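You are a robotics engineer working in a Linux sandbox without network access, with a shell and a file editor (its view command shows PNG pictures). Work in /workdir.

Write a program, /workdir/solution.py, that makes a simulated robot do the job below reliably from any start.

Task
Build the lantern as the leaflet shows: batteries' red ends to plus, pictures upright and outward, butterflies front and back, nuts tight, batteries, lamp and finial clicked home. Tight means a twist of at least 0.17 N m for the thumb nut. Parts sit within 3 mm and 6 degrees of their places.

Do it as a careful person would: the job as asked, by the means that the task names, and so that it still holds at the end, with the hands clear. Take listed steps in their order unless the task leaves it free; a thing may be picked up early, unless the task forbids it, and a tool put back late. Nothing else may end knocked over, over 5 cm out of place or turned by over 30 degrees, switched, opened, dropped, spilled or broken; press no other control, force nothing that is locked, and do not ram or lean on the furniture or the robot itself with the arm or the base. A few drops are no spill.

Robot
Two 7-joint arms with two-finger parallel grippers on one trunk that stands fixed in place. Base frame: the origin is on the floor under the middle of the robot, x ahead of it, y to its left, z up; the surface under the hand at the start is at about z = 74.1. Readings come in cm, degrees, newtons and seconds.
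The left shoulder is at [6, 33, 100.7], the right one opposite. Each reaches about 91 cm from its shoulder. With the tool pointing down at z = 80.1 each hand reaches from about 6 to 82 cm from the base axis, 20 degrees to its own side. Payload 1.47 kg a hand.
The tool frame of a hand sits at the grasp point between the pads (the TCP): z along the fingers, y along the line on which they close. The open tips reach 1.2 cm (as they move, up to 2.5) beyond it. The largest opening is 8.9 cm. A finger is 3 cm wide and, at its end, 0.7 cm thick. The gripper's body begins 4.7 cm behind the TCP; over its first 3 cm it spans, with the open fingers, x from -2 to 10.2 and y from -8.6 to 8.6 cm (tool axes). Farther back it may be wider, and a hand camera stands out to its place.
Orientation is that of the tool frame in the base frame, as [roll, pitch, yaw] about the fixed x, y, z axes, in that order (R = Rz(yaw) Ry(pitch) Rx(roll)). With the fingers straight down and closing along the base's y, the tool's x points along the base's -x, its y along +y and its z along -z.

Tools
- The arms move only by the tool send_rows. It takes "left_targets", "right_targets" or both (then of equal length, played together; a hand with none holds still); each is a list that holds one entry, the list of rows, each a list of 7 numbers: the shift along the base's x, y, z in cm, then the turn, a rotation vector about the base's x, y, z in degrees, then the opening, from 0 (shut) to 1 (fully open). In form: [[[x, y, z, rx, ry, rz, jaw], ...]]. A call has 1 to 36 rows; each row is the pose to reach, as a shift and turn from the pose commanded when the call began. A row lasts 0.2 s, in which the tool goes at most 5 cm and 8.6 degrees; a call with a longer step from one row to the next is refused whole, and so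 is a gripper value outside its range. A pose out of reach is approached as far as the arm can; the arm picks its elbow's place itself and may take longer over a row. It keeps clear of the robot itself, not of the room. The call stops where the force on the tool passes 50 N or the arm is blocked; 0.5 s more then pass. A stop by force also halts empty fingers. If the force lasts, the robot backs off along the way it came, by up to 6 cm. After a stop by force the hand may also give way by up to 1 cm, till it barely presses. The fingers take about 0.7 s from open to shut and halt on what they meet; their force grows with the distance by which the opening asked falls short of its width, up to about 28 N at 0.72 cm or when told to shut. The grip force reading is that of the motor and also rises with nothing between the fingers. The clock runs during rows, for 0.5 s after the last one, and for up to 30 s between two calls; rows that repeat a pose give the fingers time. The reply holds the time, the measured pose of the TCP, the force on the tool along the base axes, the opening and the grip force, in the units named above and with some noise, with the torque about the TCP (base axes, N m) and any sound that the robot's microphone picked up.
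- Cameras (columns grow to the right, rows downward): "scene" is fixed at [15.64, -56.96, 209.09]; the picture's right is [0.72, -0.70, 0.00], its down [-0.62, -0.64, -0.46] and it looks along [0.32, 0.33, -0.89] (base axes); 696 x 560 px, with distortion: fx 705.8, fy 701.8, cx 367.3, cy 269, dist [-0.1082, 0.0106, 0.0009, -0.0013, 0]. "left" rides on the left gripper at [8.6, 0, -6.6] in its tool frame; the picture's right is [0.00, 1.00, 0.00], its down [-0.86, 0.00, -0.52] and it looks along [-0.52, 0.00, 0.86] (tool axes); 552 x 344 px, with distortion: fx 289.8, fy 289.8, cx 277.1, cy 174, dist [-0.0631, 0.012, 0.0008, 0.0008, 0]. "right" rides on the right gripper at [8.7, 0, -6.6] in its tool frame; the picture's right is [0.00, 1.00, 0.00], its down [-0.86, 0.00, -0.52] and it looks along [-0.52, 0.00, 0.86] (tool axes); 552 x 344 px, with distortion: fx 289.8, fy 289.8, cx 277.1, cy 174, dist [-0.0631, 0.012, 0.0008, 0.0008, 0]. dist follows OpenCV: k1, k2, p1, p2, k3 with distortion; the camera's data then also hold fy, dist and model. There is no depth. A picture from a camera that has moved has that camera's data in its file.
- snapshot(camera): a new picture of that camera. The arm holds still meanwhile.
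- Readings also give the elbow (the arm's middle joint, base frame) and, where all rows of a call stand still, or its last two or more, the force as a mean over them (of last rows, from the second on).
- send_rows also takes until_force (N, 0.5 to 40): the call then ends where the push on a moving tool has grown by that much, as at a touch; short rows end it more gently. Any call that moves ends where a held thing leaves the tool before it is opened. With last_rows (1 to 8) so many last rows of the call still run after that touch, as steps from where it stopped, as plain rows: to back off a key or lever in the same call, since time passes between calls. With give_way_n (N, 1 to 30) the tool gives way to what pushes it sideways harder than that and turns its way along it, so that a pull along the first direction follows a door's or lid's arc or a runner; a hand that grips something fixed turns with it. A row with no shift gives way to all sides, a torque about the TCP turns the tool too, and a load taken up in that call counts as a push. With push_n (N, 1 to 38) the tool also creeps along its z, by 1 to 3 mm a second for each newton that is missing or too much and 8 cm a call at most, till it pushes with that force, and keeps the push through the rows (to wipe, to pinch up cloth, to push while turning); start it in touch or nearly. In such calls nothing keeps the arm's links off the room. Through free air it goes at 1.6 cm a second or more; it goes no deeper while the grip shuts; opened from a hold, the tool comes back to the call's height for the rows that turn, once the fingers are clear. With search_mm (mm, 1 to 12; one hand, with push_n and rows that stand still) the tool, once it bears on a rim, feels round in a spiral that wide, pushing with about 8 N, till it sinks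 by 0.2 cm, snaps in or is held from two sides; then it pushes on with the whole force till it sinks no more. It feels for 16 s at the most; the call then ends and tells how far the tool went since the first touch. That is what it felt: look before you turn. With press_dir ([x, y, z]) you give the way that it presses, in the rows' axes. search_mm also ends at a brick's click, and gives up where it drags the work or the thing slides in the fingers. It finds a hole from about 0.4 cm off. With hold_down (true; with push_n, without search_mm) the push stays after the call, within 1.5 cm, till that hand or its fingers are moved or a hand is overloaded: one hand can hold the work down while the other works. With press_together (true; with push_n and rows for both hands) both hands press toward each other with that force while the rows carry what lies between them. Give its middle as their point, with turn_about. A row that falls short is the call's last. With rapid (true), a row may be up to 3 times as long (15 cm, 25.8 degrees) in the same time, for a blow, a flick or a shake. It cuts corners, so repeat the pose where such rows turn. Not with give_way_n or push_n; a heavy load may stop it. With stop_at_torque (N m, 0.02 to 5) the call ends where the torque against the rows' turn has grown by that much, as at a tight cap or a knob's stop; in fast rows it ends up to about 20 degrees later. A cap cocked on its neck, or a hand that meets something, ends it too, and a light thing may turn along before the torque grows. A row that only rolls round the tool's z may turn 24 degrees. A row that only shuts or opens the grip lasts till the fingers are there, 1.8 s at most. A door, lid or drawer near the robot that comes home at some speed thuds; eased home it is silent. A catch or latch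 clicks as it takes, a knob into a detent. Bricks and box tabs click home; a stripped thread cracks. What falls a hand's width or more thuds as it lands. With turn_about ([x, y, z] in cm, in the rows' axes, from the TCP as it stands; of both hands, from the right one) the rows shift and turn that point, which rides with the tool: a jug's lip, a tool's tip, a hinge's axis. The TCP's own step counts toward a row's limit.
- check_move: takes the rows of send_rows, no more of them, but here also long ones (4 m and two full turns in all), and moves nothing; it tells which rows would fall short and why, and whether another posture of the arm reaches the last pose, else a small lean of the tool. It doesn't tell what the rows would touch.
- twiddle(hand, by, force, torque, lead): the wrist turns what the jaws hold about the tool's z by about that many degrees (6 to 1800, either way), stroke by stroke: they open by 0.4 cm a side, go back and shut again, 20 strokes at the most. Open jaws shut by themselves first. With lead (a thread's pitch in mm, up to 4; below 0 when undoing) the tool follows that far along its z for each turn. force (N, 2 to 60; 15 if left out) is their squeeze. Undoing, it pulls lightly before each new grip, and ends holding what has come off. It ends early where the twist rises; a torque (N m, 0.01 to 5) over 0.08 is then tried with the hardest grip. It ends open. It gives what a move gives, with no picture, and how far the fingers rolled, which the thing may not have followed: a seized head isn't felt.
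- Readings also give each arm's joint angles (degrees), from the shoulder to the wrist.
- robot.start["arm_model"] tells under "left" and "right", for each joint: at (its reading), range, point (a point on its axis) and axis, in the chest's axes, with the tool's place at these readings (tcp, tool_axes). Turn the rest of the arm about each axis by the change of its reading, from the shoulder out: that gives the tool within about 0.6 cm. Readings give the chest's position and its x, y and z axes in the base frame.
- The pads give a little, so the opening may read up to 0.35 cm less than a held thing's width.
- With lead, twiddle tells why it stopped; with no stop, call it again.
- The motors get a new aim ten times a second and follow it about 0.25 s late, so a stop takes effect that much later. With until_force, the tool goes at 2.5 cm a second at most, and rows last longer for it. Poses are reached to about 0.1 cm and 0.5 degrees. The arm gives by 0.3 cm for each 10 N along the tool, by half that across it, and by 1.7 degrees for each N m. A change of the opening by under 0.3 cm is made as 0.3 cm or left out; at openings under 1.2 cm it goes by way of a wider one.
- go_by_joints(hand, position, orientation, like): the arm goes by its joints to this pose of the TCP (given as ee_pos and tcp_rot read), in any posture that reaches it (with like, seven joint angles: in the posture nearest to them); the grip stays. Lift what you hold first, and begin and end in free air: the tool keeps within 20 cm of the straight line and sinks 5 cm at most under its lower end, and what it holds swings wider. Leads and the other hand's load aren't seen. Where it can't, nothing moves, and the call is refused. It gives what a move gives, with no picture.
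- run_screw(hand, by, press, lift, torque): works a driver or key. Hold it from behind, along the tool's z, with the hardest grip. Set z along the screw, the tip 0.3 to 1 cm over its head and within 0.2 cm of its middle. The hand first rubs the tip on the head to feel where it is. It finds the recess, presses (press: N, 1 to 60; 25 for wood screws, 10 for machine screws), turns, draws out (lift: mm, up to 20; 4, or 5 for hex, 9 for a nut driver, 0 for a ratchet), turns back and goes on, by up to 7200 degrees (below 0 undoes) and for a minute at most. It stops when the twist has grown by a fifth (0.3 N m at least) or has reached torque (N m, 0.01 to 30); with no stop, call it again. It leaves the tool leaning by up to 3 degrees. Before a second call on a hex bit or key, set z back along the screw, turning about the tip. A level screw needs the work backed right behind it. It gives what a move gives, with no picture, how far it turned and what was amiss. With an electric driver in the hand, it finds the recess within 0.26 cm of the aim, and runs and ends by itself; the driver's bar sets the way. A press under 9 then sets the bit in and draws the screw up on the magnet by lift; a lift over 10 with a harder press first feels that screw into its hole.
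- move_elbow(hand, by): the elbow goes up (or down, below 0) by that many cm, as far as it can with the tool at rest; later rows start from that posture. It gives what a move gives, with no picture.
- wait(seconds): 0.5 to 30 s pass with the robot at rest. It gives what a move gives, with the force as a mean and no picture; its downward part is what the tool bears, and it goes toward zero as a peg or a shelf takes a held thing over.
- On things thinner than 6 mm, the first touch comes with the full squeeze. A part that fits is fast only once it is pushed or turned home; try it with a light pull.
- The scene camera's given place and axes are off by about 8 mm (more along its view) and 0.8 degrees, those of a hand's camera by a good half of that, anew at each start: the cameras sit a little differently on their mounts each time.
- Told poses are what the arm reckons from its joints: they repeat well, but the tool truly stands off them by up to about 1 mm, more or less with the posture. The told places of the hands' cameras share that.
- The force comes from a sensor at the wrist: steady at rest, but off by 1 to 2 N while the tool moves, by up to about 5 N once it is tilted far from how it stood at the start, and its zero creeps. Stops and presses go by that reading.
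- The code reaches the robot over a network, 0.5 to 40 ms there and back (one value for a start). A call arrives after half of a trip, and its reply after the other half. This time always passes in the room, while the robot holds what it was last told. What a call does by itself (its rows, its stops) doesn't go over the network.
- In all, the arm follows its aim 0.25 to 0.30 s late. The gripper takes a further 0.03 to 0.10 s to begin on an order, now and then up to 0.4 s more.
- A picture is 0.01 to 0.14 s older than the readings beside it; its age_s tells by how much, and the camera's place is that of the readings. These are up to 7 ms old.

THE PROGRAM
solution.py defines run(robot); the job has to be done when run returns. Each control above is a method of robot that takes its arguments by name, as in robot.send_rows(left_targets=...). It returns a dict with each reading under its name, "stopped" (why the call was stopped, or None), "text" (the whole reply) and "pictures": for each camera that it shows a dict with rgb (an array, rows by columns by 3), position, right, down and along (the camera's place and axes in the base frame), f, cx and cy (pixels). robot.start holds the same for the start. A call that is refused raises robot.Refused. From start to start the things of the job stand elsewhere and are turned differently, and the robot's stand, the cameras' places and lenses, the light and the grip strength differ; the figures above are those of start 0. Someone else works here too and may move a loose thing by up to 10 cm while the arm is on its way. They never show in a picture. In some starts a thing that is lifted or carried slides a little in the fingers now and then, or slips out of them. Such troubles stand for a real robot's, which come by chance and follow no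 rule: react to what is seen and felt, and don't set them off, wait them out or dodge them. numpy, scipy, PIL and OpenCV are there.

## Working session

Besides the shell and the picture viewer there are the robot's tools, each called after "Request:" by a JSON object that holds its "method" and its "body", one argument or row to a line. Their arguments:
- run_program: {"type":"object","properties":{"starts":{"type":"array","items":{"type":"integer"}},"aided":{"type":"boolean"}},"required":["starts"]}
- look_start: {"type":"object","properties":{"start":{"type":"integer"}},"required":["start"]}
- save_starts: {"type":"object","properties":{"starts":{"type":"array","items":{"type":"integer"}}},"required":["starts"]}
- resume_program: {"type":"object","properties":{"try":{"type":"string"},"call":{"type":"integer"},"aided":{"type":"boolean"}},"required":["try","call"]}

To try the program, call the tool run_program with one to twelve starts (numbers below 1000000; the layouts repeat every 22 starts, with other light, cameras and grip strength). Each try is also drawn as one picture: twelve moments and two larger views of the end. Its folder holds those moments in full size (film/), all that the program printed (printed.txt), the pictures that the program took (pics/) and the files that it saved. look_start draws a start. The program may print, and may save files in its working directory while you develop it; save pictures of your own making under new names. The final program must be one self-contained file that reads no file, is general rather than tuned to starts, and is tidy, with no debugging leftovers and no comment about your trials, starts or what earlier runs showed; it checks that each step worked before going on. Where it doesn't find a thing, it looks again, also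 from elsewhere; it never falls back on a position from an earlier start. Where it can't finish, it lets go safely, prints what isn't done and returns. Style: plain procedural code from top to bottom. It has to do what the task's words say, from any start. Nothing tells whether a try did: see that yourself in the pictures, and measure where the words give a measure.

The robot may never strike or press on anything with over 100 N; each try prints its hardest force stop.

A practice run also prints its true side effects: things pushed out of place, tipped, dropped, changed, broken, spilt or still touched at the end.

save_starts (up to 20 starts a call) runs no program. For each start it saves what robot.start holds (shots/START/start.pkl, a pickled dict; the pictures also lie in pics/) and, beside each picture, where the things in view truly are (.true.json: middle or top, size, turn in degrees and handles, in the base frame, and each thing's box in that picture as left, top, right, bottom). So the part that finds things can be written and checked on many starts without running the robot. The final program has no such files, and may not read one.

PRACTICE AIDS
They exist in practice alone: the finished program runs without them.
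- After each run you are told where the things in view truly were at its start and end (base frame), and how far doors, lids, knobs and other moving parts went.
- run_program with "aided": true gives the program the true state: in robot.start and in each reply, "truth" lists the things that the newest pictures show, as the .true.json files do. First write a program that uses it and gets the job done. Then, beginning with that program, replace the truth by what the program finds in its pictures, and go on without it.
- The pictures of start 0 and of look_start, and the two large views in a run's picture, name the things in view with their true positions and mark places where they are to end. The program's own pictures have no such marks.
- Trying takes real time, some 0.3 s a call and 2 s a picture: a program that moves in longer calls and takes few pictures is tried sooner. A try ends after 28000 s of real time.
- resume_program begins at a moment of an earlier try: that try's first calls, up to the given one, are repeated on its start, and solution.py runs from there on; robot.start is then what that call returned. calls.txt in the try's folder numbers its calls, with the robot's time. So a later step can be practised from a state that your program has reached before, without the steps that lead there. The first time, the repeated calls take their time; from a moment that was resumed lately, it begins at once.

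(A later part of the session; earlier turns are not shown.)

```bash
cd /workdir && cat src/55_handle.py src/50_look.py
```

```text
# ---------------------------------------------------------------- handling parts
# A hand's "load" is the plan that it carries out, with the part and the pose that it was taken from. From the moment
# that a hand reaches for a part till it has set it down, the part is "in doubt": after a trouble it is looked for anew.

def take(shop, part, plan):
    """Picks a part up, looking twice on the way whether it still lies there."""
    hand, kind, planned, others = plan["hand"], part["kind"], part["pose"], others_than(shop, part)
    note("take", kind, hand, plan["cost"], "tilt", tilt(planned @ plan["grip"]), tilt(plan["goal"] @ plan["grip"]), plan["width"], planned[:3, 3])
    shop["failed"].append(planned @ plan["grip"])
    go_to(shop, hand, backed_off(planned @ plan["grip"], 7), plan["opening"])
    shop["in doubt"] = part
    seen = examined([look(shop, hand)], kind, planned, others, unseen=1)
    require(seen["quality"] > LEAST_SUPPORT, f"the {kind} was not seen in its place")
    require(length(step_between(planned, seen["pose"]) / [1, 1, 1, 10, 10, 10]) < 1.2, f"the {kind} has moved")
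    require(move(shop, hand, backed_off(seen["pose"] @ plan["grip"], 2 * plan["depth"] + 1.5), 6), "the hand met something")
    part["pose"], support = fit_pose([look(shop, hand)], KINDS[kind]["shape"], seen["pose"], [0.15, 0.15, 0.03, 0, 0, 2], screens_of(others))
    note("near", kind, seen["quality"], support, step_between(seen["pose"], part["pose"]))
    require(support > LEAST_SUPPORT, f"the {kind} was not seen between the fingers")
    tool = part["pose"] @ plan["grip"]
    move(shop, hand, tool, 2.5, until_force=6)
    require(length(step_between(tool_of(shop, hand), tool)[:3]) < 0.35, f"the fingers met something beside the {kind}")
    if finger_height(tool, plan["width"]) < points_of(part)[:, 2].min() + 0.05:
        lift(shop, hand, -0.8, 0.5, until_force=3)
    set_opening(shop, hand, 0)
    if abs(opening_of(shop, hand) + 0.1 - plan["width"]) > 0.45:
        set_opening(shop, hand, plan["opening"])
        raise RuntimeError(f"the fingers missed the {kind}")
    shop["failed"].pop()
    shop[hand]["load"] = {**plan, "part": part, "source": part["pose"]}
    lift(shop, hand, 3, 6)
    require(holding(shop, hand), f"the {kind} slipped out")


def measure_load(shop, hand, view):
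    """Finds how the part lies in the fingers, where it may have slid down. Returns whether it was seen there."""
    load, tool = shop[hand]["load"], view["tool"]
    kind, was, best = load["part"]["kind"], tool @ inverse(load["grip"]), LEAST_SUPPORT
    require(holding(shop, hand), f"the {kind} slipped out")
    pivot = shift(*apply(tool, (tip_depth(load["width"]) - load["depth"]) * Z)) @ turn(Z, heading(tool[:3, 1]) - 90)
    overlap = points_of({"kind": kind, "pose": was})[:, 2].max() - finger_height(tool, load["width"])
    trials = [(slide, [0.08, 0.04, 0.3, 0.3, 1.5, 1.5]) for slide in np.arange(0, np.clip(overlap - 0.5, 0.1, 2.5), 0.7)]
    for slide, spread in trials + [(0, [0.4, 0.04, 0.7, 0.5, 6, 2])]:
        pose, support = fit_pose([view], KINDS[kind]["shape"], shift(z=-slide) @ was, spread, pivot=pivot)
        if support > best:
            load["part"]["pose"], load["grip"], best = pose, inverse(pose) @ tool, support + 0.06
    note("load", kind, best - 0.06, step_between(np.eye(4), inverse(pivot) @ load["part"]["pose"] @ inverse(was) @ pivot))
    return best > LEAST_SUPPORT


def height_over(shop, hand, goal):
    return (tool_of(shop, hand) @ inverse(shop[hand]["load"]["grip"]) - goal)[2, 3]


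def lower(shop, hand, goal):
    """Lowers the load till it touches, the last bit slowly."""
    if lift(shop, hand, 0.6 - height_over(shop, hand, goal), 2, until_force=6):
        lift(shop, hand, -1.2, 0.8, until_force=5)


def let_go(shop, hand, rise):
    load = shop[hand]["load"]
    load["part"]["pose"] = tool_of(shop, hand) @ inverse(load["grip"])
    set_opening(shop, hand, load["width"] + LETTING_GO)
    shop[hand]["load"] = None
    lift(shop, hand, rise)


def set_down(shop, hand, goal):
    """Puts the load down on the table."""
    load = shop[hand]["load"]
    go_to(shop, hand, shift(z=3) @ goal @ load["grip"])
    measure_load(shop, hand, look(shop, hand))
    move(shop, hand, shift(z=2) @ goal @ load["grip"], 6)
    lower(shop, hand, goal)
    require(holding(shop, hand), f"the {load['part']['kind']} slipped out")
    note("set down", height_over(shop, hand, goal))
    let_go(shop, hand, 5)
    load["part"]["pose"], shop["in doubt"] = goal, None


def free_hand(shop, hand):
    """Puts back what a hand still holds, and draws the hand up."""
    if holding(shop, hand):
        set_down(shop, hand, shop[hand]["load"]["source"])
    elif shop[hand]["load"]:
        part = shop[hand]["load"]["part"]
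        let_go(shop, hand, 3)
        part["pose"] = shift(z=shop["table"] - points_of(part)[:, 2].min()) @ part["pose"]
    elif tool_of(shop, hand)[2, 3] < shop["table"] + 18:
        move(shop, hand, backed_off(tool_of(shop, hand), 5), 6)


def persist(shop, action, *arguments):
    """Does an action. After each trouble it frees the hands, looks for the part that is in doubt, and tries again."""
    for attempt in range(10):
        try:
            for hand in HANDS if attempt else ():
                free_hand(shop, hand)
            if shop["in doubt"]:
                search(shop, shop["in doubt"])
            return action(shop, *arguments)
        except (RuntimeError, shop["robot"].Refused) as error:
            trouble = str(error)
            print(f"Trying again, as {trouble}.")
            note("TROUBLE", trouble)
    raise LookupError(trouble)


# ---------------------------------------------------------------- looking round

TABLE_MIDDLE, TABLE_REACH = (62, -10), (38, 58)
SURVEY = ((-5, 36, -10), (-5, 58, 0), (18, 59, 0), (38, 59, 0), (42, 40, -10), (18, 36, -10))


def survey_views(shop, pitched=0):
    """Pictures of the whole table by both hands, from places given by bearing and distance from the shoulder."""
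    views = []
    for hand in HANDS:
        for bearing, distance, pitch in SURVEY:
            position = shop[hand]["points"][0] + apply(turn(Z, -SIDE[hand] * bearing), [distance, 0, 4])
            go_to(shop, hand, tool_at(position, SIDE[hand] * (20 - bearing), pitch + pitched), FULL_OPENING)
            views.append(look(shop, hand))
    return views


def viewpoints(shop, hand, point, distance):
    """Poses, well apart, from which a hand's camera looks at a point from a distance: the handiest first."""
    points, boxes, chosen = obstacles(shop), hand_boxes(0, FULL_OPENING), []
    tools = [tool_at(point, yaw, pitch) @ shift(0.52 * distance - 8.6, 0, 6.6 - 0.86 * distance)
             for yaw in range(0, 360, 30) for pitch in (-10, 5, 20)]
    tools = [tool for tool in tools if abs(tool[1, 3]) < max(38, abs(point[1]))]
    costs = [tilt(tool) / 10 + pose_cost(shop, hand, tool, boxes, points) for tool in tools]
    for index in np.argsort(costs):
        tool = tools[index]
        if costs[index] < np.inf and hand_gap(tool, boxes, points) > 3 and all(tool[:3, 1] @ other[:3, 1] < 0.3 for other in chosen):
            chosen.append(tool)
    return chosen


def views_of(shop, point, count, distance, hands=HANDS):
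    """Pictures of a point from several sides, by the hand that is at work unless only the other gets there."""
    views = []
    for hand in sorted(hands, key=lambda hand: shop[hand]["parked"]):
        for tool in viewpoints(shop, hand, point, distance)[:count - len(views)]:
            go_to(shop, hand, tool, FULL_OPENING)
            views.append(look(shop, hand))
    return views


def place_lantern(shop, pose):
    """Notes where the base stands, with all that is built on it."""
    shop["lantern"] = pose
    for thing in built(shop):
        thing["pose"] = pose @ thing["seat"]


def built(shop):
    return [thing for thing in shop["things"] if thing["seat"] is not None]


def loose(shop, *kinds):
    """The things of some kinds that are not built in, the nearest first."""
    things = [thing for thing in shop["things"] if thing["seat"] is None and thing["kind"] in kinds]
    return sorted(things, key=lambda thing: length(thing["pose"][:2, 3]))


def count_missing(shop, kind):
    return KINDS[kind]["count"] - sum(thing["kind"] == kind for thing in shop["things"])


def calibrate_on_base(shop, base, earlier_views, count):
    """Has each hand look at the base from several sides, which gives its camera's mount and the table's height."""
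    heights = []
    for hand in sorted(HANDS, key=lambda hand: shop[hand]["parked"]):
        views = views_of(shop, base["pose"][:3, 3] + 3 * Z, count, 26, [hand])
        views += [view for view in earlier_views if view["mount"] is shop[hand]["eye"]["mount"]]
        if views:
            base["pose"] = plus_side(views, calibrate(views, calibrate(views, base["pose"])))
            heights.append(base["pose"][2, 3])
    shop["table"] = np.mean(heights)


def find_missing(shop, views, middle, reach, how):
    """Adds to the shop's things those that are not known and show in the views."""
    for kind in KINDS:
        missing = count_missing(shop, kind)
        panels = [thing["pose"] for thing in loose(shop, *PANELS)]
        if missing and kind == "rack" and len(panels) == 4:
            centre = np.mean(panels, axis=0)
            pose = shift(*centre[:2, 3], shop["table"]) @ turn(Z, heading(centre[:, 0]))
            shop["things"].append(examined(views, kind, pose, shop["things"]))
        elif missing and kind != "rack":
            shop["things"] += find(views, kind, np.r_[middle[:2], shop["table"]], reach, shop["things"], missing, how)


def apart_from_things(shop, points):
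    known = np.concatenate([points_of(thing)[::3, :2] for thing in shop["things"]])
    return np.array([point for point in points if length(known - point[:2]).min() > 2]).reshape(-1, 3)


def find_clutter(shop, views):
    """Points on whatever else lies on the table, and beyond its edge."""
    grid = np.stack(np.meshgrid(np.arange(18.0, 80), np.arange(-44.0, 52), [shop["table"] + 0.6]), -1)[:, :, 0]
    covered = cv2.morphologyEx(np.uint8(colour_map(views, "bare", grid) < 0.25), cv2.MORPH_OPEN, np.ones((3, 3), np.uint8))
    points = apart_from_things(shop, grid[covered > 0])
    shop["clutter"] = np.r_[points, points + Z]


def survey(shop):
    """Finds the kit and the clutter round it."""
    views, bases = [], []
    for pitched in (0, 8):
        if not bases:
            views += survey_views(shop, pitched)
            for hand in HANDS:
                own = [view for view in views if view["mount"] is shop[hand]["eye"]["mount"]]
                shop[hand]["eye"]["table"][:] = np.median([view["image"][::8, ::8] for view in own], axis=(0, 1, 2))
                calibrate(own)
                calibrate(own)
            bases = find(views, "base", np.r_[TABLE_MIDDLE, shop["table"]], TABLE_REACH, [], 1, {**AS_LAID, "slack": (0.6, 0.2, 0.2)})
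    if not bases:
        raise LookupError("the base was not found")
    shop["table"] = bases[0]["pose"][2, 3]
    shop["things"] = bases + find(views, "leaflet", np.r_[TABLE_MIDDLE, shop["table"]], TABLE_REACH, bases, 1, AS_LAID)
    calibrate_on_base(shop, bases[0], views, 2)
    shop["things"] = bases
    find_missing(shop, views, TABLE_MIDDLE, TABLE_REACH, AS_LAID)
    find_clutter(shop, views)
    note("found", [(thing["kind"][:3], round(float(thing["quality"]), 2)) for thing in shop["things"] if thing["quality"] < 0.4], len(shop["things"]))


def find_lost(shop, views, kind, last, middle, reach):
    """Looks in the views for a part that was last known at a pose, and for any other that has left its place."""
    for thing in loose(shop, *PARTS):
        if colour_support(views, *screens_of([thing])[0], screens_of(others_than(shop, thing)), unseen=1) < 0.15:
            note("gone", thing["kind"])
            shop["things"] = others_than(shop, thing)
    for how in (FALLEN, PROPPED):
        find_missing(shop, views, middle, reach, how)
        if kind in PANELS and count_missing(shop, kind):
            for back in find(views, "panel's back", np.r_[middle[:2], shop["table"]], reach, shop["things"], 1, how):
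                ways_round = back["pose"], back["pose"] @ shift(z=8.7) @ turn(Y, 180)
                shop["things"].append({**back, "kind": kind, "pose": min(ways_round, key=lambda pose: length(step_between(last, pose)[3:]))})
    shop["clutter"] = apart_from_things(shop, shop["clutter"])
    note("searched", kind, *[np.r_[thing["pose"][:3, 3], lean(thing["pose"]), thing["quality"]] for thing in loose(shop, kind)])


def search(shop, part):
    """Looks for a part: first round the pose at which it was last known, if any, then over the whole table."""
    kind, last = part["kind"], part["pose"]
    views = [] if last is None else views_of(shop, np.r_[last[:2, 3], shop["table"] + 2], 3, 32)
    shop["things"], shop["in doubt"] = others_than(shop, part), None
    if views:
        find_lost(shop, views, kind, last, last[:2, 3], (18, 18))
    for pitched in (4, -6):
        if count_missing(shop, kind):
            find_lost(shop, survey_views(shop, pitched), kind, UPRIGHT if last is None else last, TABLE_MIDDLE, TABLE_REACH)


def measure_lantern(shop, views):
    """Finds the lantern anew, as it shifts a little while it is worked on. Returns whether it was seen."""
    for spread in ([0.25, 0.25, 0.05, 0, 0, 1.5], [0.8, 0.8, 0.05, 0, 0, 6], [1.5, 1.5, 0.05, 0, 0, 12], [0.4, 0.4, 0.05, 0, 0, 3]):
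        place_lantern(shop, shift(z=shop["table"] - shop["lantern"][2, 3]) @ shop["lantern"])
        sights = []
        for view in views:
            seen = [(thing["seat"], visible_edges(view, *screens_of([thing])[0], screens_of(others_than(shop, thing)))) for thing in built(shop)]
            sights.append((view, np.concatenate([np.c_[apply(seat, edges[:, :3]), edges[:, 3:] @ seat[:3, :3].T] for seat, edges in seen])))
        sights = [sight for sight in sights if len(sight[1]) >= 12]
        if not sights:
            return False
        before = [inverse(camera_of(view)) @ shop["lantern"] for view, _ in sights]
        step, support = fit(sights, lambda step: before @ from_step(step), spread)
        note("lantern", support, step)
        if support > 0.15:
            place_lantern(shop, shop["lantern"] @ from_step(step))
        if support > 0.35:
            break
    return support > LEAST_SUPPORT
```

```bash
cd /workdir && cat src/40_plan.py src/45_arm.py
```

```text
# ---------------------------------------------------------------- planning
# The "shop" is a dict with the robot and its last reply, the arms, the table's height, the things that were found
# (kind, pose and, once built in, the seat in the base's frame), the low clutter that is not part of the kit, and the
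# poses of the tool at which a grasp has failed.

# How a part is set down: the heights over its goal at which it is lined up, how far the tool may tilt, the ledge
# (a height over the table) that the fingers must stay over, and how far the part may slide down once it is let go.
PLAINLY = {"heights": (3,), "most_tilt": 63, "ledge": 0.0, "slide": 0.3}


def tool_at(position, yaw, pitch=0.0):
    """The tool pointing down with its camera looking towards yaw, and pitched that way."""
    return shift(*position) @ turn(Z, yaw) @ turn(Y, 180 - pitch)


PARKED = {hand: tool_at([36, 40 * SIDE[hand], 106], 60 * SIDE[hand]) for hand in HANDS}


def other_hand(hand):
    return HANDS[hand == "left"]


def tilt(tool):
    return 180 - lean(tool)


def hand_boxes(narrow, wide):
    """The room that the hand takes at openings from narrow to wide, as boxes (x0, x1, y0, y1, z0, z1) for y >= 0."""
    tip, half = tip_depth(narrow), min(wide, FULL_OPENING) / 2
    return np.array([[-1.55, 1.55, narrow / 2, half + 0.75, -3, tip], [-0.8, 0.8, half, half + 1.45, -3, tip - 1],
                     [-1.5, 1.5, half, half + 2.5, -5, tip - 3.5], [-1.3, 1.3, half, min(half + 5.1, 8.6), -10, tip - 5.3],
                     [-2.2, 3.2, -1, 5.3, -15, -4.6], [-3.8, 3.8, -1, 5.3, -15, -7.9], [-5.6, 0, -1, 2, -12, -8.2],
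                     [0, 10.8, -1, 1.6, -12, -6.5], [-5.5, 5.5, -1, 5.5, -28, -14]])


def gap_to_boxes(points, boxes):
    if not len(points):
        return 99.0
    points = points.T.copy()
    return np.maximum(boxes[:, ::2, None] - points, points - boxes[:, 1::2, None]).max(axis=1).min()


def hand_gap(tool, boxes, points):
    """The hand's distance from the nearest of the points."""
    local = apply(inverse(tool), points)
    local[:, 1] = np.abs(local[:, 1])
    return gap_to_boxes(local[(local[:, 1] < 13) & (np.abs(local[:, 0] - 2) < 13) & (local[:, 2] < 7)], boxes)


def body_height(tool, boxes):
    """The height of the lowest corner of the hand, leaving out the fingers."""
    spans = boxes[2:].reshape(-1, 3, 2) * tool[2, :3, None]
    return tool[2, 3] + np.min(spans[:, 0].min(axis=1) - np.abs(spans[:, 1, 1]) + spans[:, 2].min(axis=1))


def finger_height(tool, opening):
    """The height of the lowest corner of the fingertips."""
    return tool[2, 3] + tip_depth(opening) * tool[2, 2] - 1.55 * abs(tool[2, 0])


def load_gap(kind, pose, points):
    cloud = cloud_of(KINDS[kind]["shape"])
    return gap_to_boxes(apply(inverse(pose), points), np.c_[cloud.min(axis=0), cloud.max(axis=0)].reshape(1, 6))


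def forearm_gap(arm, joints, points):
    places = arm_shape(arm, joints)[0]
    links = np.r_[np.linspace(places[3], places[4], 6), places[5:]]
    near = points[points[:, 2] > links[:, 2].min() - 12]
    return length(near[:, None] - links).min() - 6.5 if len(near) else 99.0


def obstacles(shop, *left_out):
    return np.concatenate([shop["clutter"]] + [points_of(thing) for thing in others_than(shop, *left_out)])


def others_than(shop, *left_out):
    return [thing for thing in shop["things"] if not any(thing is other for other in left_out)]


def posture_for(shop, hand, tool, points):
    """The most relaxed posture that reaches a pose with the wrist off the trunk, the table and the other arm, and the forearm
    off the points. As there may be walls, the arm stays about within the robot's width unless the tool itself is farther out."""
    for joints in postures(shop[hand], tool)[:12:2]:
        places = np.r_[arm_shape(shop[hand], joints)[0], [tool[:3, 3]]]
        narrow = np.abs(places[:4, 1]).max() < 46 and np.abs(places[4:, 1]).max() < max(44, abs(tool[1, 3]) + 6)
        apart = length(np.maximum((places[4:, :2] - PARKED[other_hand(hand)][:2, 3]) * [1, SIDE[hand]], 0)).min() > 20
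        if narrow and apart and np.all(places[4:7, ::2] > [19, shop["table"] + 9]) and forearm_gap(shop[hand], joints, points) > 2:
            return joints
    return None


def pose_cost(shop, hand, tool, boxes, points):
    """How awkward and how tight a pose of the hand is; infinite where it cannot be taken."""
    if not within_reach(shop[hand], tool) or body_height(tool, boxes) < shop["table"] + 0.8:
        return np.inf
    gap = hand_gap(tool, boxes, points)
    joints = None if gap < 0.05 else posture_for(shop, hand, tool, points)
    return np.inf if joints is None else 0.4 * strain(joints) + 1.5 / (min(gap, 3) + 0.2)


def grasps(part):
    """The ways to pinch a part as it lies, the plainest first: each with the tool in the part's frame as "grip".
    Where a slanting finger's corner would meet the table, the part is taken nearer to that corner."""
    floor, found = points_of(part)[:, 2].min(), []
    for pinch, width, deepest in KINDS[part["kind"]]["pinches"]:
        pose = part["pose"] @ pinch
        if tilt(pose) > 56 or abs(pose[2, 1]) > 0.25:
            continue
        room = max(pose[2, 3] - floor - max(0.14, (width / 2 + 1.6) * abs(pose[2, 1])), 0.2)
        for aside, least in ((0, 0.7 * deepest), (0.6, 0.7 * deepest), (1.2, 0.21), (1.5, 0.15)):
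            depth = min((room - (1.55 - aside) * abs(pose[2, 0])) / -pose[2, 2], deepest)
            if depth > least:
                found.append({"grip": pinch @ shift(aside * np.sign(pose[2, 0].round(1)), 0, depth - tip_depth(width)),
                              "width": width, "depth": depth,
                              "cost": tilt(pose) / 10 + 15 * abs(pose[2, 1]) + 1.5 * aside ** 2 + width / 3})
                break
    return sorted(found, key=lambda grasp: grasp["cost"])


def backed_off(tool, distance):
    """Where the hand comes from on its way to a grasp."""
    return shift(*distance * unit(0.7 * Z - tool[:3, 2])) @ tool


def taking_cost(shop, hand, tool, width, points):
    """How awkward it is to pinch something with the tool at a pose, and the opening with which to come."""
    unsighted = hand_gap(tool, np.array([[2, 6, -1, 1, -4, 0], [5, 9, -1, 1, -7, -3]]), points) < 0
    failures = sum(length(step_between(tool, failed) / [2, 2, 2, 25, 25, 25]) < 1 for failed in shop["failed"])
    for play, cost in ((1.6, 0), (0.7, 1)):
        boxes = hand_boxes(width, width + play)
        if hand_gap(tool, boxes, points) > 0.3 or play < 1:
            cost += pose_cost(shop, hand, tool, boxes, points)
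            if cost < np.inf and all(pose_cost(shop, hand, backed_off(tool, d), boxes, points) < np.inf for d in (3, 7)):
                return cost + 2 * unsighted + 4 * failures, width + play
    return np.inf, None


def best_plan(shop, part, start, goals, how):
    """The cheapest hand, grasp and goal with which to take a part from the pose start and set it down, or None.
    The goals are (pose, cost) pairs."""
    points, best = obstacles(shop, part), {"cost": np.inf}
    for grasp, hand in itertools.product(grasps({**part, "pose": start}), HANDS):
        options = [goal for goal in goals if tilt(goal[0] @ grasp["grip"]) < how["most_tilt"]]
        if not options or grasp["cost"] + min(cost for _, cost in options) + 2 > best["cost"]:
            continue
        taking, opening = taking_cost(shop, hand, start @ grasp["grip"], grasp["width"], points)
        boxes = hand_boxes(grasp["width"], grasp["width"] + LETTING_GO)
        for goal, cost in options:
            tool = goal @ grasp["grip"]
            slide = max(shop["table"] + how["ledge"] - finger_height(tool, grasp["width"]), 0)
            cost += grasp["cost"] + taking + tilt(tool) / 20 + 0.5 * shop[hand]["parked"]
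            if cost + 1 < best["cost"] and slide < how["slide"]:
                cost += pose_cost(shop, hand, shift(z=slide) @ tool, boxes, points)
                if cost < best["cost"] and pose_cost(shop, hand, shift(z=how["heights"][0]) @ tool, boxes, points) < np.inf:
                    best = {**grasp, "cost": cost, "hand": hand, "opening": opening, "goal": goal}
    return best if best["cost"] < np.inf else None


def free_places(shop, part, radius):
    """Places on the table, well apart, with nothing else within radius: the handiest for both arms first."""
    points, chosen = obstacles(shop, part)[::2, :2], []
    places = np.array(list(itertools.product(np.arange(28, 62, 2), np.arange(-30, 31, 2), [shop["table"]])))
    gaps = np.array([length(points - place[:2]).min() for place in places]) - radius
    for index in np.argsort(length(places[:, :2] - [41, 0]) - 1.5 * np.minimum(gaps, 5)):
        if gaps[index] > 0 and all(length(places[index] - other) > 7 for other in chosen):
            chosen.append(places[index])
    return chosen


def stopovers(shop, part):
    """Poses in which a part can be left on a free part of the table."""
    kind = KINDS[part["kind"]]
    places = free_places(shop, part, length(np.ptp(cloud_of(kind["shape"]), axis=0)) / 2 + 3)[:4]
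    poses = [turn(Z, yaw) @ rest for rest, period, twists in kind["rests"] + kind.get("falls", []) if rest is not IN_RACK
             for yaw in (range(0, 360, 45) if period or len(twists) > 1 else [0])]
    return [shift(*place) @ pose for place in places for pose in poses]


def relay_plan(shop, part, goals, how):
    """The first leg of a part's way to one of the goals by one or two stopovers, or None."""
    stops = stopovers(shop, part)
    for manner in (how, PLAINLY):
        onward = [best_plan(shop, part, stop, goals, manner) for stop in stops]
        goals = [(stop, plan["cost"]) for stop, plan in zip(stops, onward) if plan]
        plan = best_plan(shop, part, part["pose"], goals, PLAINLY)
        if plan:
            return plan
    return None


# ---------------------------------------------------------------- moving the arms
# A step that goes wrong raises RuntimeError, and the job then looks again and tries anew.

def tool_of(shop, hand):
    tool = shift(*shop["reply"][hand + "_ee_pos"])
    tool[:3, :3] = Rotation.from_euler("xyz", shop["reply"][hand + "_tcp_rot"], degrees=True).as_matrix()
    return tool


def joints_of(shop, hand):
    return np.array(shop["reply"][hand + "_joint angles"])


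def opening_of(shop, hand):
    return shop["reply"][hand + "_opening"]


def send(shop, hand, steps, **options):
    """Plays rows of shifts and turns with the grip as it is set. Returns whether they ran to their end."""
    rows = [[*map(float, step), min(shop[hand]["jaw"] / FULL_OPENING, 1.0)] for step in steps]
    shop["reply"] = shop["robot"].send_rows(**{hand + "_targets": [rows]}, **options)
    shop["clicked"] |= "snap" in (shop["reply"].get("heard") or "")
    return not shop["reply"]["stopped"] and "out of reach" not in shop["reply"]["text"]


def move(shop, hand, target, speed=10.0, **options):
    """Moves the tool in a straight line. Returns whether it got there."""
    while True:
        step = step_between(tool_of(shop, hand), target)
        count = int(max(length(step[:3]) / (0.2 * speed), length(step[3:]) / 7)) + 1
        arrived = send(shop, hand, [step * row / count for row in range(1, min(count, 36) + 1)], **options)
        if count <= 36 or not arrived:
            return arrived


def lift(shop, hand, height, speed=10.0, **options):
    return move(shop, hand, shift(z=height) @ tool_of(shop, hand), speed, **options)


def push_down(shop, hand, force, twists=(0,) * 5, **options):
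    send(shop, hand, [[0, 0, 0, 0, 0, twist] for twist in twists], push_n=force, press_dir=[0, 0, -1], **options)


def ease_off(shop, hand):
    """Takes back the way by which the arm gives under the force on the tool."""
    send(shop, hand, [np.r_[np.multiply(shop["reply"][hand + "_force"], [0.015, 0.015, 0.03]), 0, 0, 0]])


def set_opening(shop, hand, opening):
    if opening != shop[hand]["jaw"]:
        shop[hand]["jaw"] = opening
        send(shop, hand, [np.zeros(6)])


def look(shop, hand):
    picture = shop["robot"].snapshot(camera=hand)["pictures"][hand]
    return make_view(picture, tool_of(shop, hand), opening_of(shop, hand), shop[hand]["eye"])


def require(condition, trouble):
    if not condition:
        raise RuntimeError(trouble)


def holding(shop, hand):
    load = shop[hand]["load"]
    return load is not None and opening_of(shop, hand) > load["width"] / 2


def free_gap(shop, hand, tool, points):
    """How far the hand and its load are from the points when the tool is at a pose."""
    opening, load = opening_of(shop, hand), shop[hand]["load"]
    gap = hand_gap(tool, hand_boxes(opening, max(opening, shop[hand]["jaw"])), points)
    return min(gap, load_gap(load["part"]["kind"], tool @ inverse(load["grip"]), points)) if load else gap


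def raised(shop, hand, tool, level, points):
    """A pose at least as high as level from which a straight, free line leads down to tool, or None."""
    rise = max(level - tool[2, 3], 0)
    inward = unit((shop[hand]["points"][0] - tool[:3, 3]) * [1, 1, 0])
    enough = min(free_gap(shop, hand, tool, points) - 0.05, 0.8)
    for slope in (0, 0.25, 0.6, 1.2):
        way = [shift(*(Z + slope * inward) * height) @ tool for height in np.linspace(rise, 0, int(rise / 1.5) + 1, endpoint=False)]
        if posture_for(shop, hand, way[0], points) is not None and all(free_gap(shop, hand, pose, points) > enough for pose in way):
            return way[0]
    return None


def swing_is_free(shop, hand, start, end, points):
    """Whether the arm keeps well off the points and the table while its joints go evenly from start to end."""
    load = shop[hand]["load"]
    for joints in np.linspace(start, end, int(np.abs(end - start).max() / 5) + 8):
        tool = arm_shape(shop[hand], joints)[1]
        lowest = min(body_height(tool, hand_boxes(0, FULL_OPENING)), tool[2, 3] - 3)
        if load:
            lowest = min(lowest, points_of({**load["part"], "pose": tool @ inverse(load["grip"])})[:, 2].min())
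        if min(lowest - shop["table"], free_gap(shop, hand, tool, points), forearm_gap(shop[hand], joints, points)) < 2.5:
            return False
    return True


def swing(shop, hand, start, end, splits=3):
    """Takes the joints evenly from one posture to another, in pieces where the tool would stray far from a straight line."""
    first, middle, last = [arm_shape(shop[hand], joints)[1] for joints in (start, (start + end) / 2, end)]
    if length((middle - (first + last) / 2)[:3, 3]) < 12 and middle[2, 3] > min(first[2, 3], last[2, 3]) - 3:
        try:
            shop["reply"] = shop["robot"].go_by_joints(
                hand=hand, position=last[:3, 3].tolist(), like=end.tolist(),
                orientation=Rotation.from_matrix(last[:3, :3]).as_euler("xyz", degrees=True).tolist())
        except shop["robot"].Refused:
            require(splits > 0, "the arm could not swing across")
        else:
            require(not shop["reply"]["stopped"], "the hand was stopped on its way across")
            return
    swing(shop, hand, start, (start + end) / 2, splits - 1)
    swing(shop, hand, (start + end) / 2, end, splits - 1)


def travel(shop, hand, target):
    """Takes the tool up, across and down to a pose in free air, no higher than is needed to keep clear."""
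    arm, points = shop[hand], obstacles(shop, shop[hand]["load"] and shop[hand]["load"]["part"])
    arm["parked"] = False
    for level in shop["table"] + np.arange(0, 50, 5):
        up, over = [raised(shop, hand, tool, level, points) for tool in (tool_of(shop, hand), target)]
        if up is None or over is None:
            continue
        starts, end = postures(arm, up), posture_for(shop, hand, over, points)
        start = starts[np.argmin(length(starts - joints_of(shop, hand)))]
        if swing_is_free(shop, hand, start, end, points):
            require(up[2, 3] < tool_of(shop, hand)[2, 3] + 0.3 or move(shop, hand, up), "the hand was stopped on its way up")
            swing(shop, hand, start, end)
            require(over[2, 3] < target[2, 3] + 0.01 or move(shop, hand, target), "the hand was stopped on its way down")
            return
    raise RuntimeError("no free way was found")


def park(shop, hand):
    if not shop[hand]["parked"]:
        travel(shop, hand, PARKED[hand])
        shop[hand]["parked"] = True


def go_to(shop, hand, target, opening=0.0):
    """Travels with one hand, once the other is out of the way. The fingers narrow before the way or widen after it."""
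    park(shop, other_hand(hand))
    set_opening(shop, hand, min(opening, shop[hand]["jaw"]))
    travel(shop, hand, target)
    set_opening(shop, hand, opening)
```

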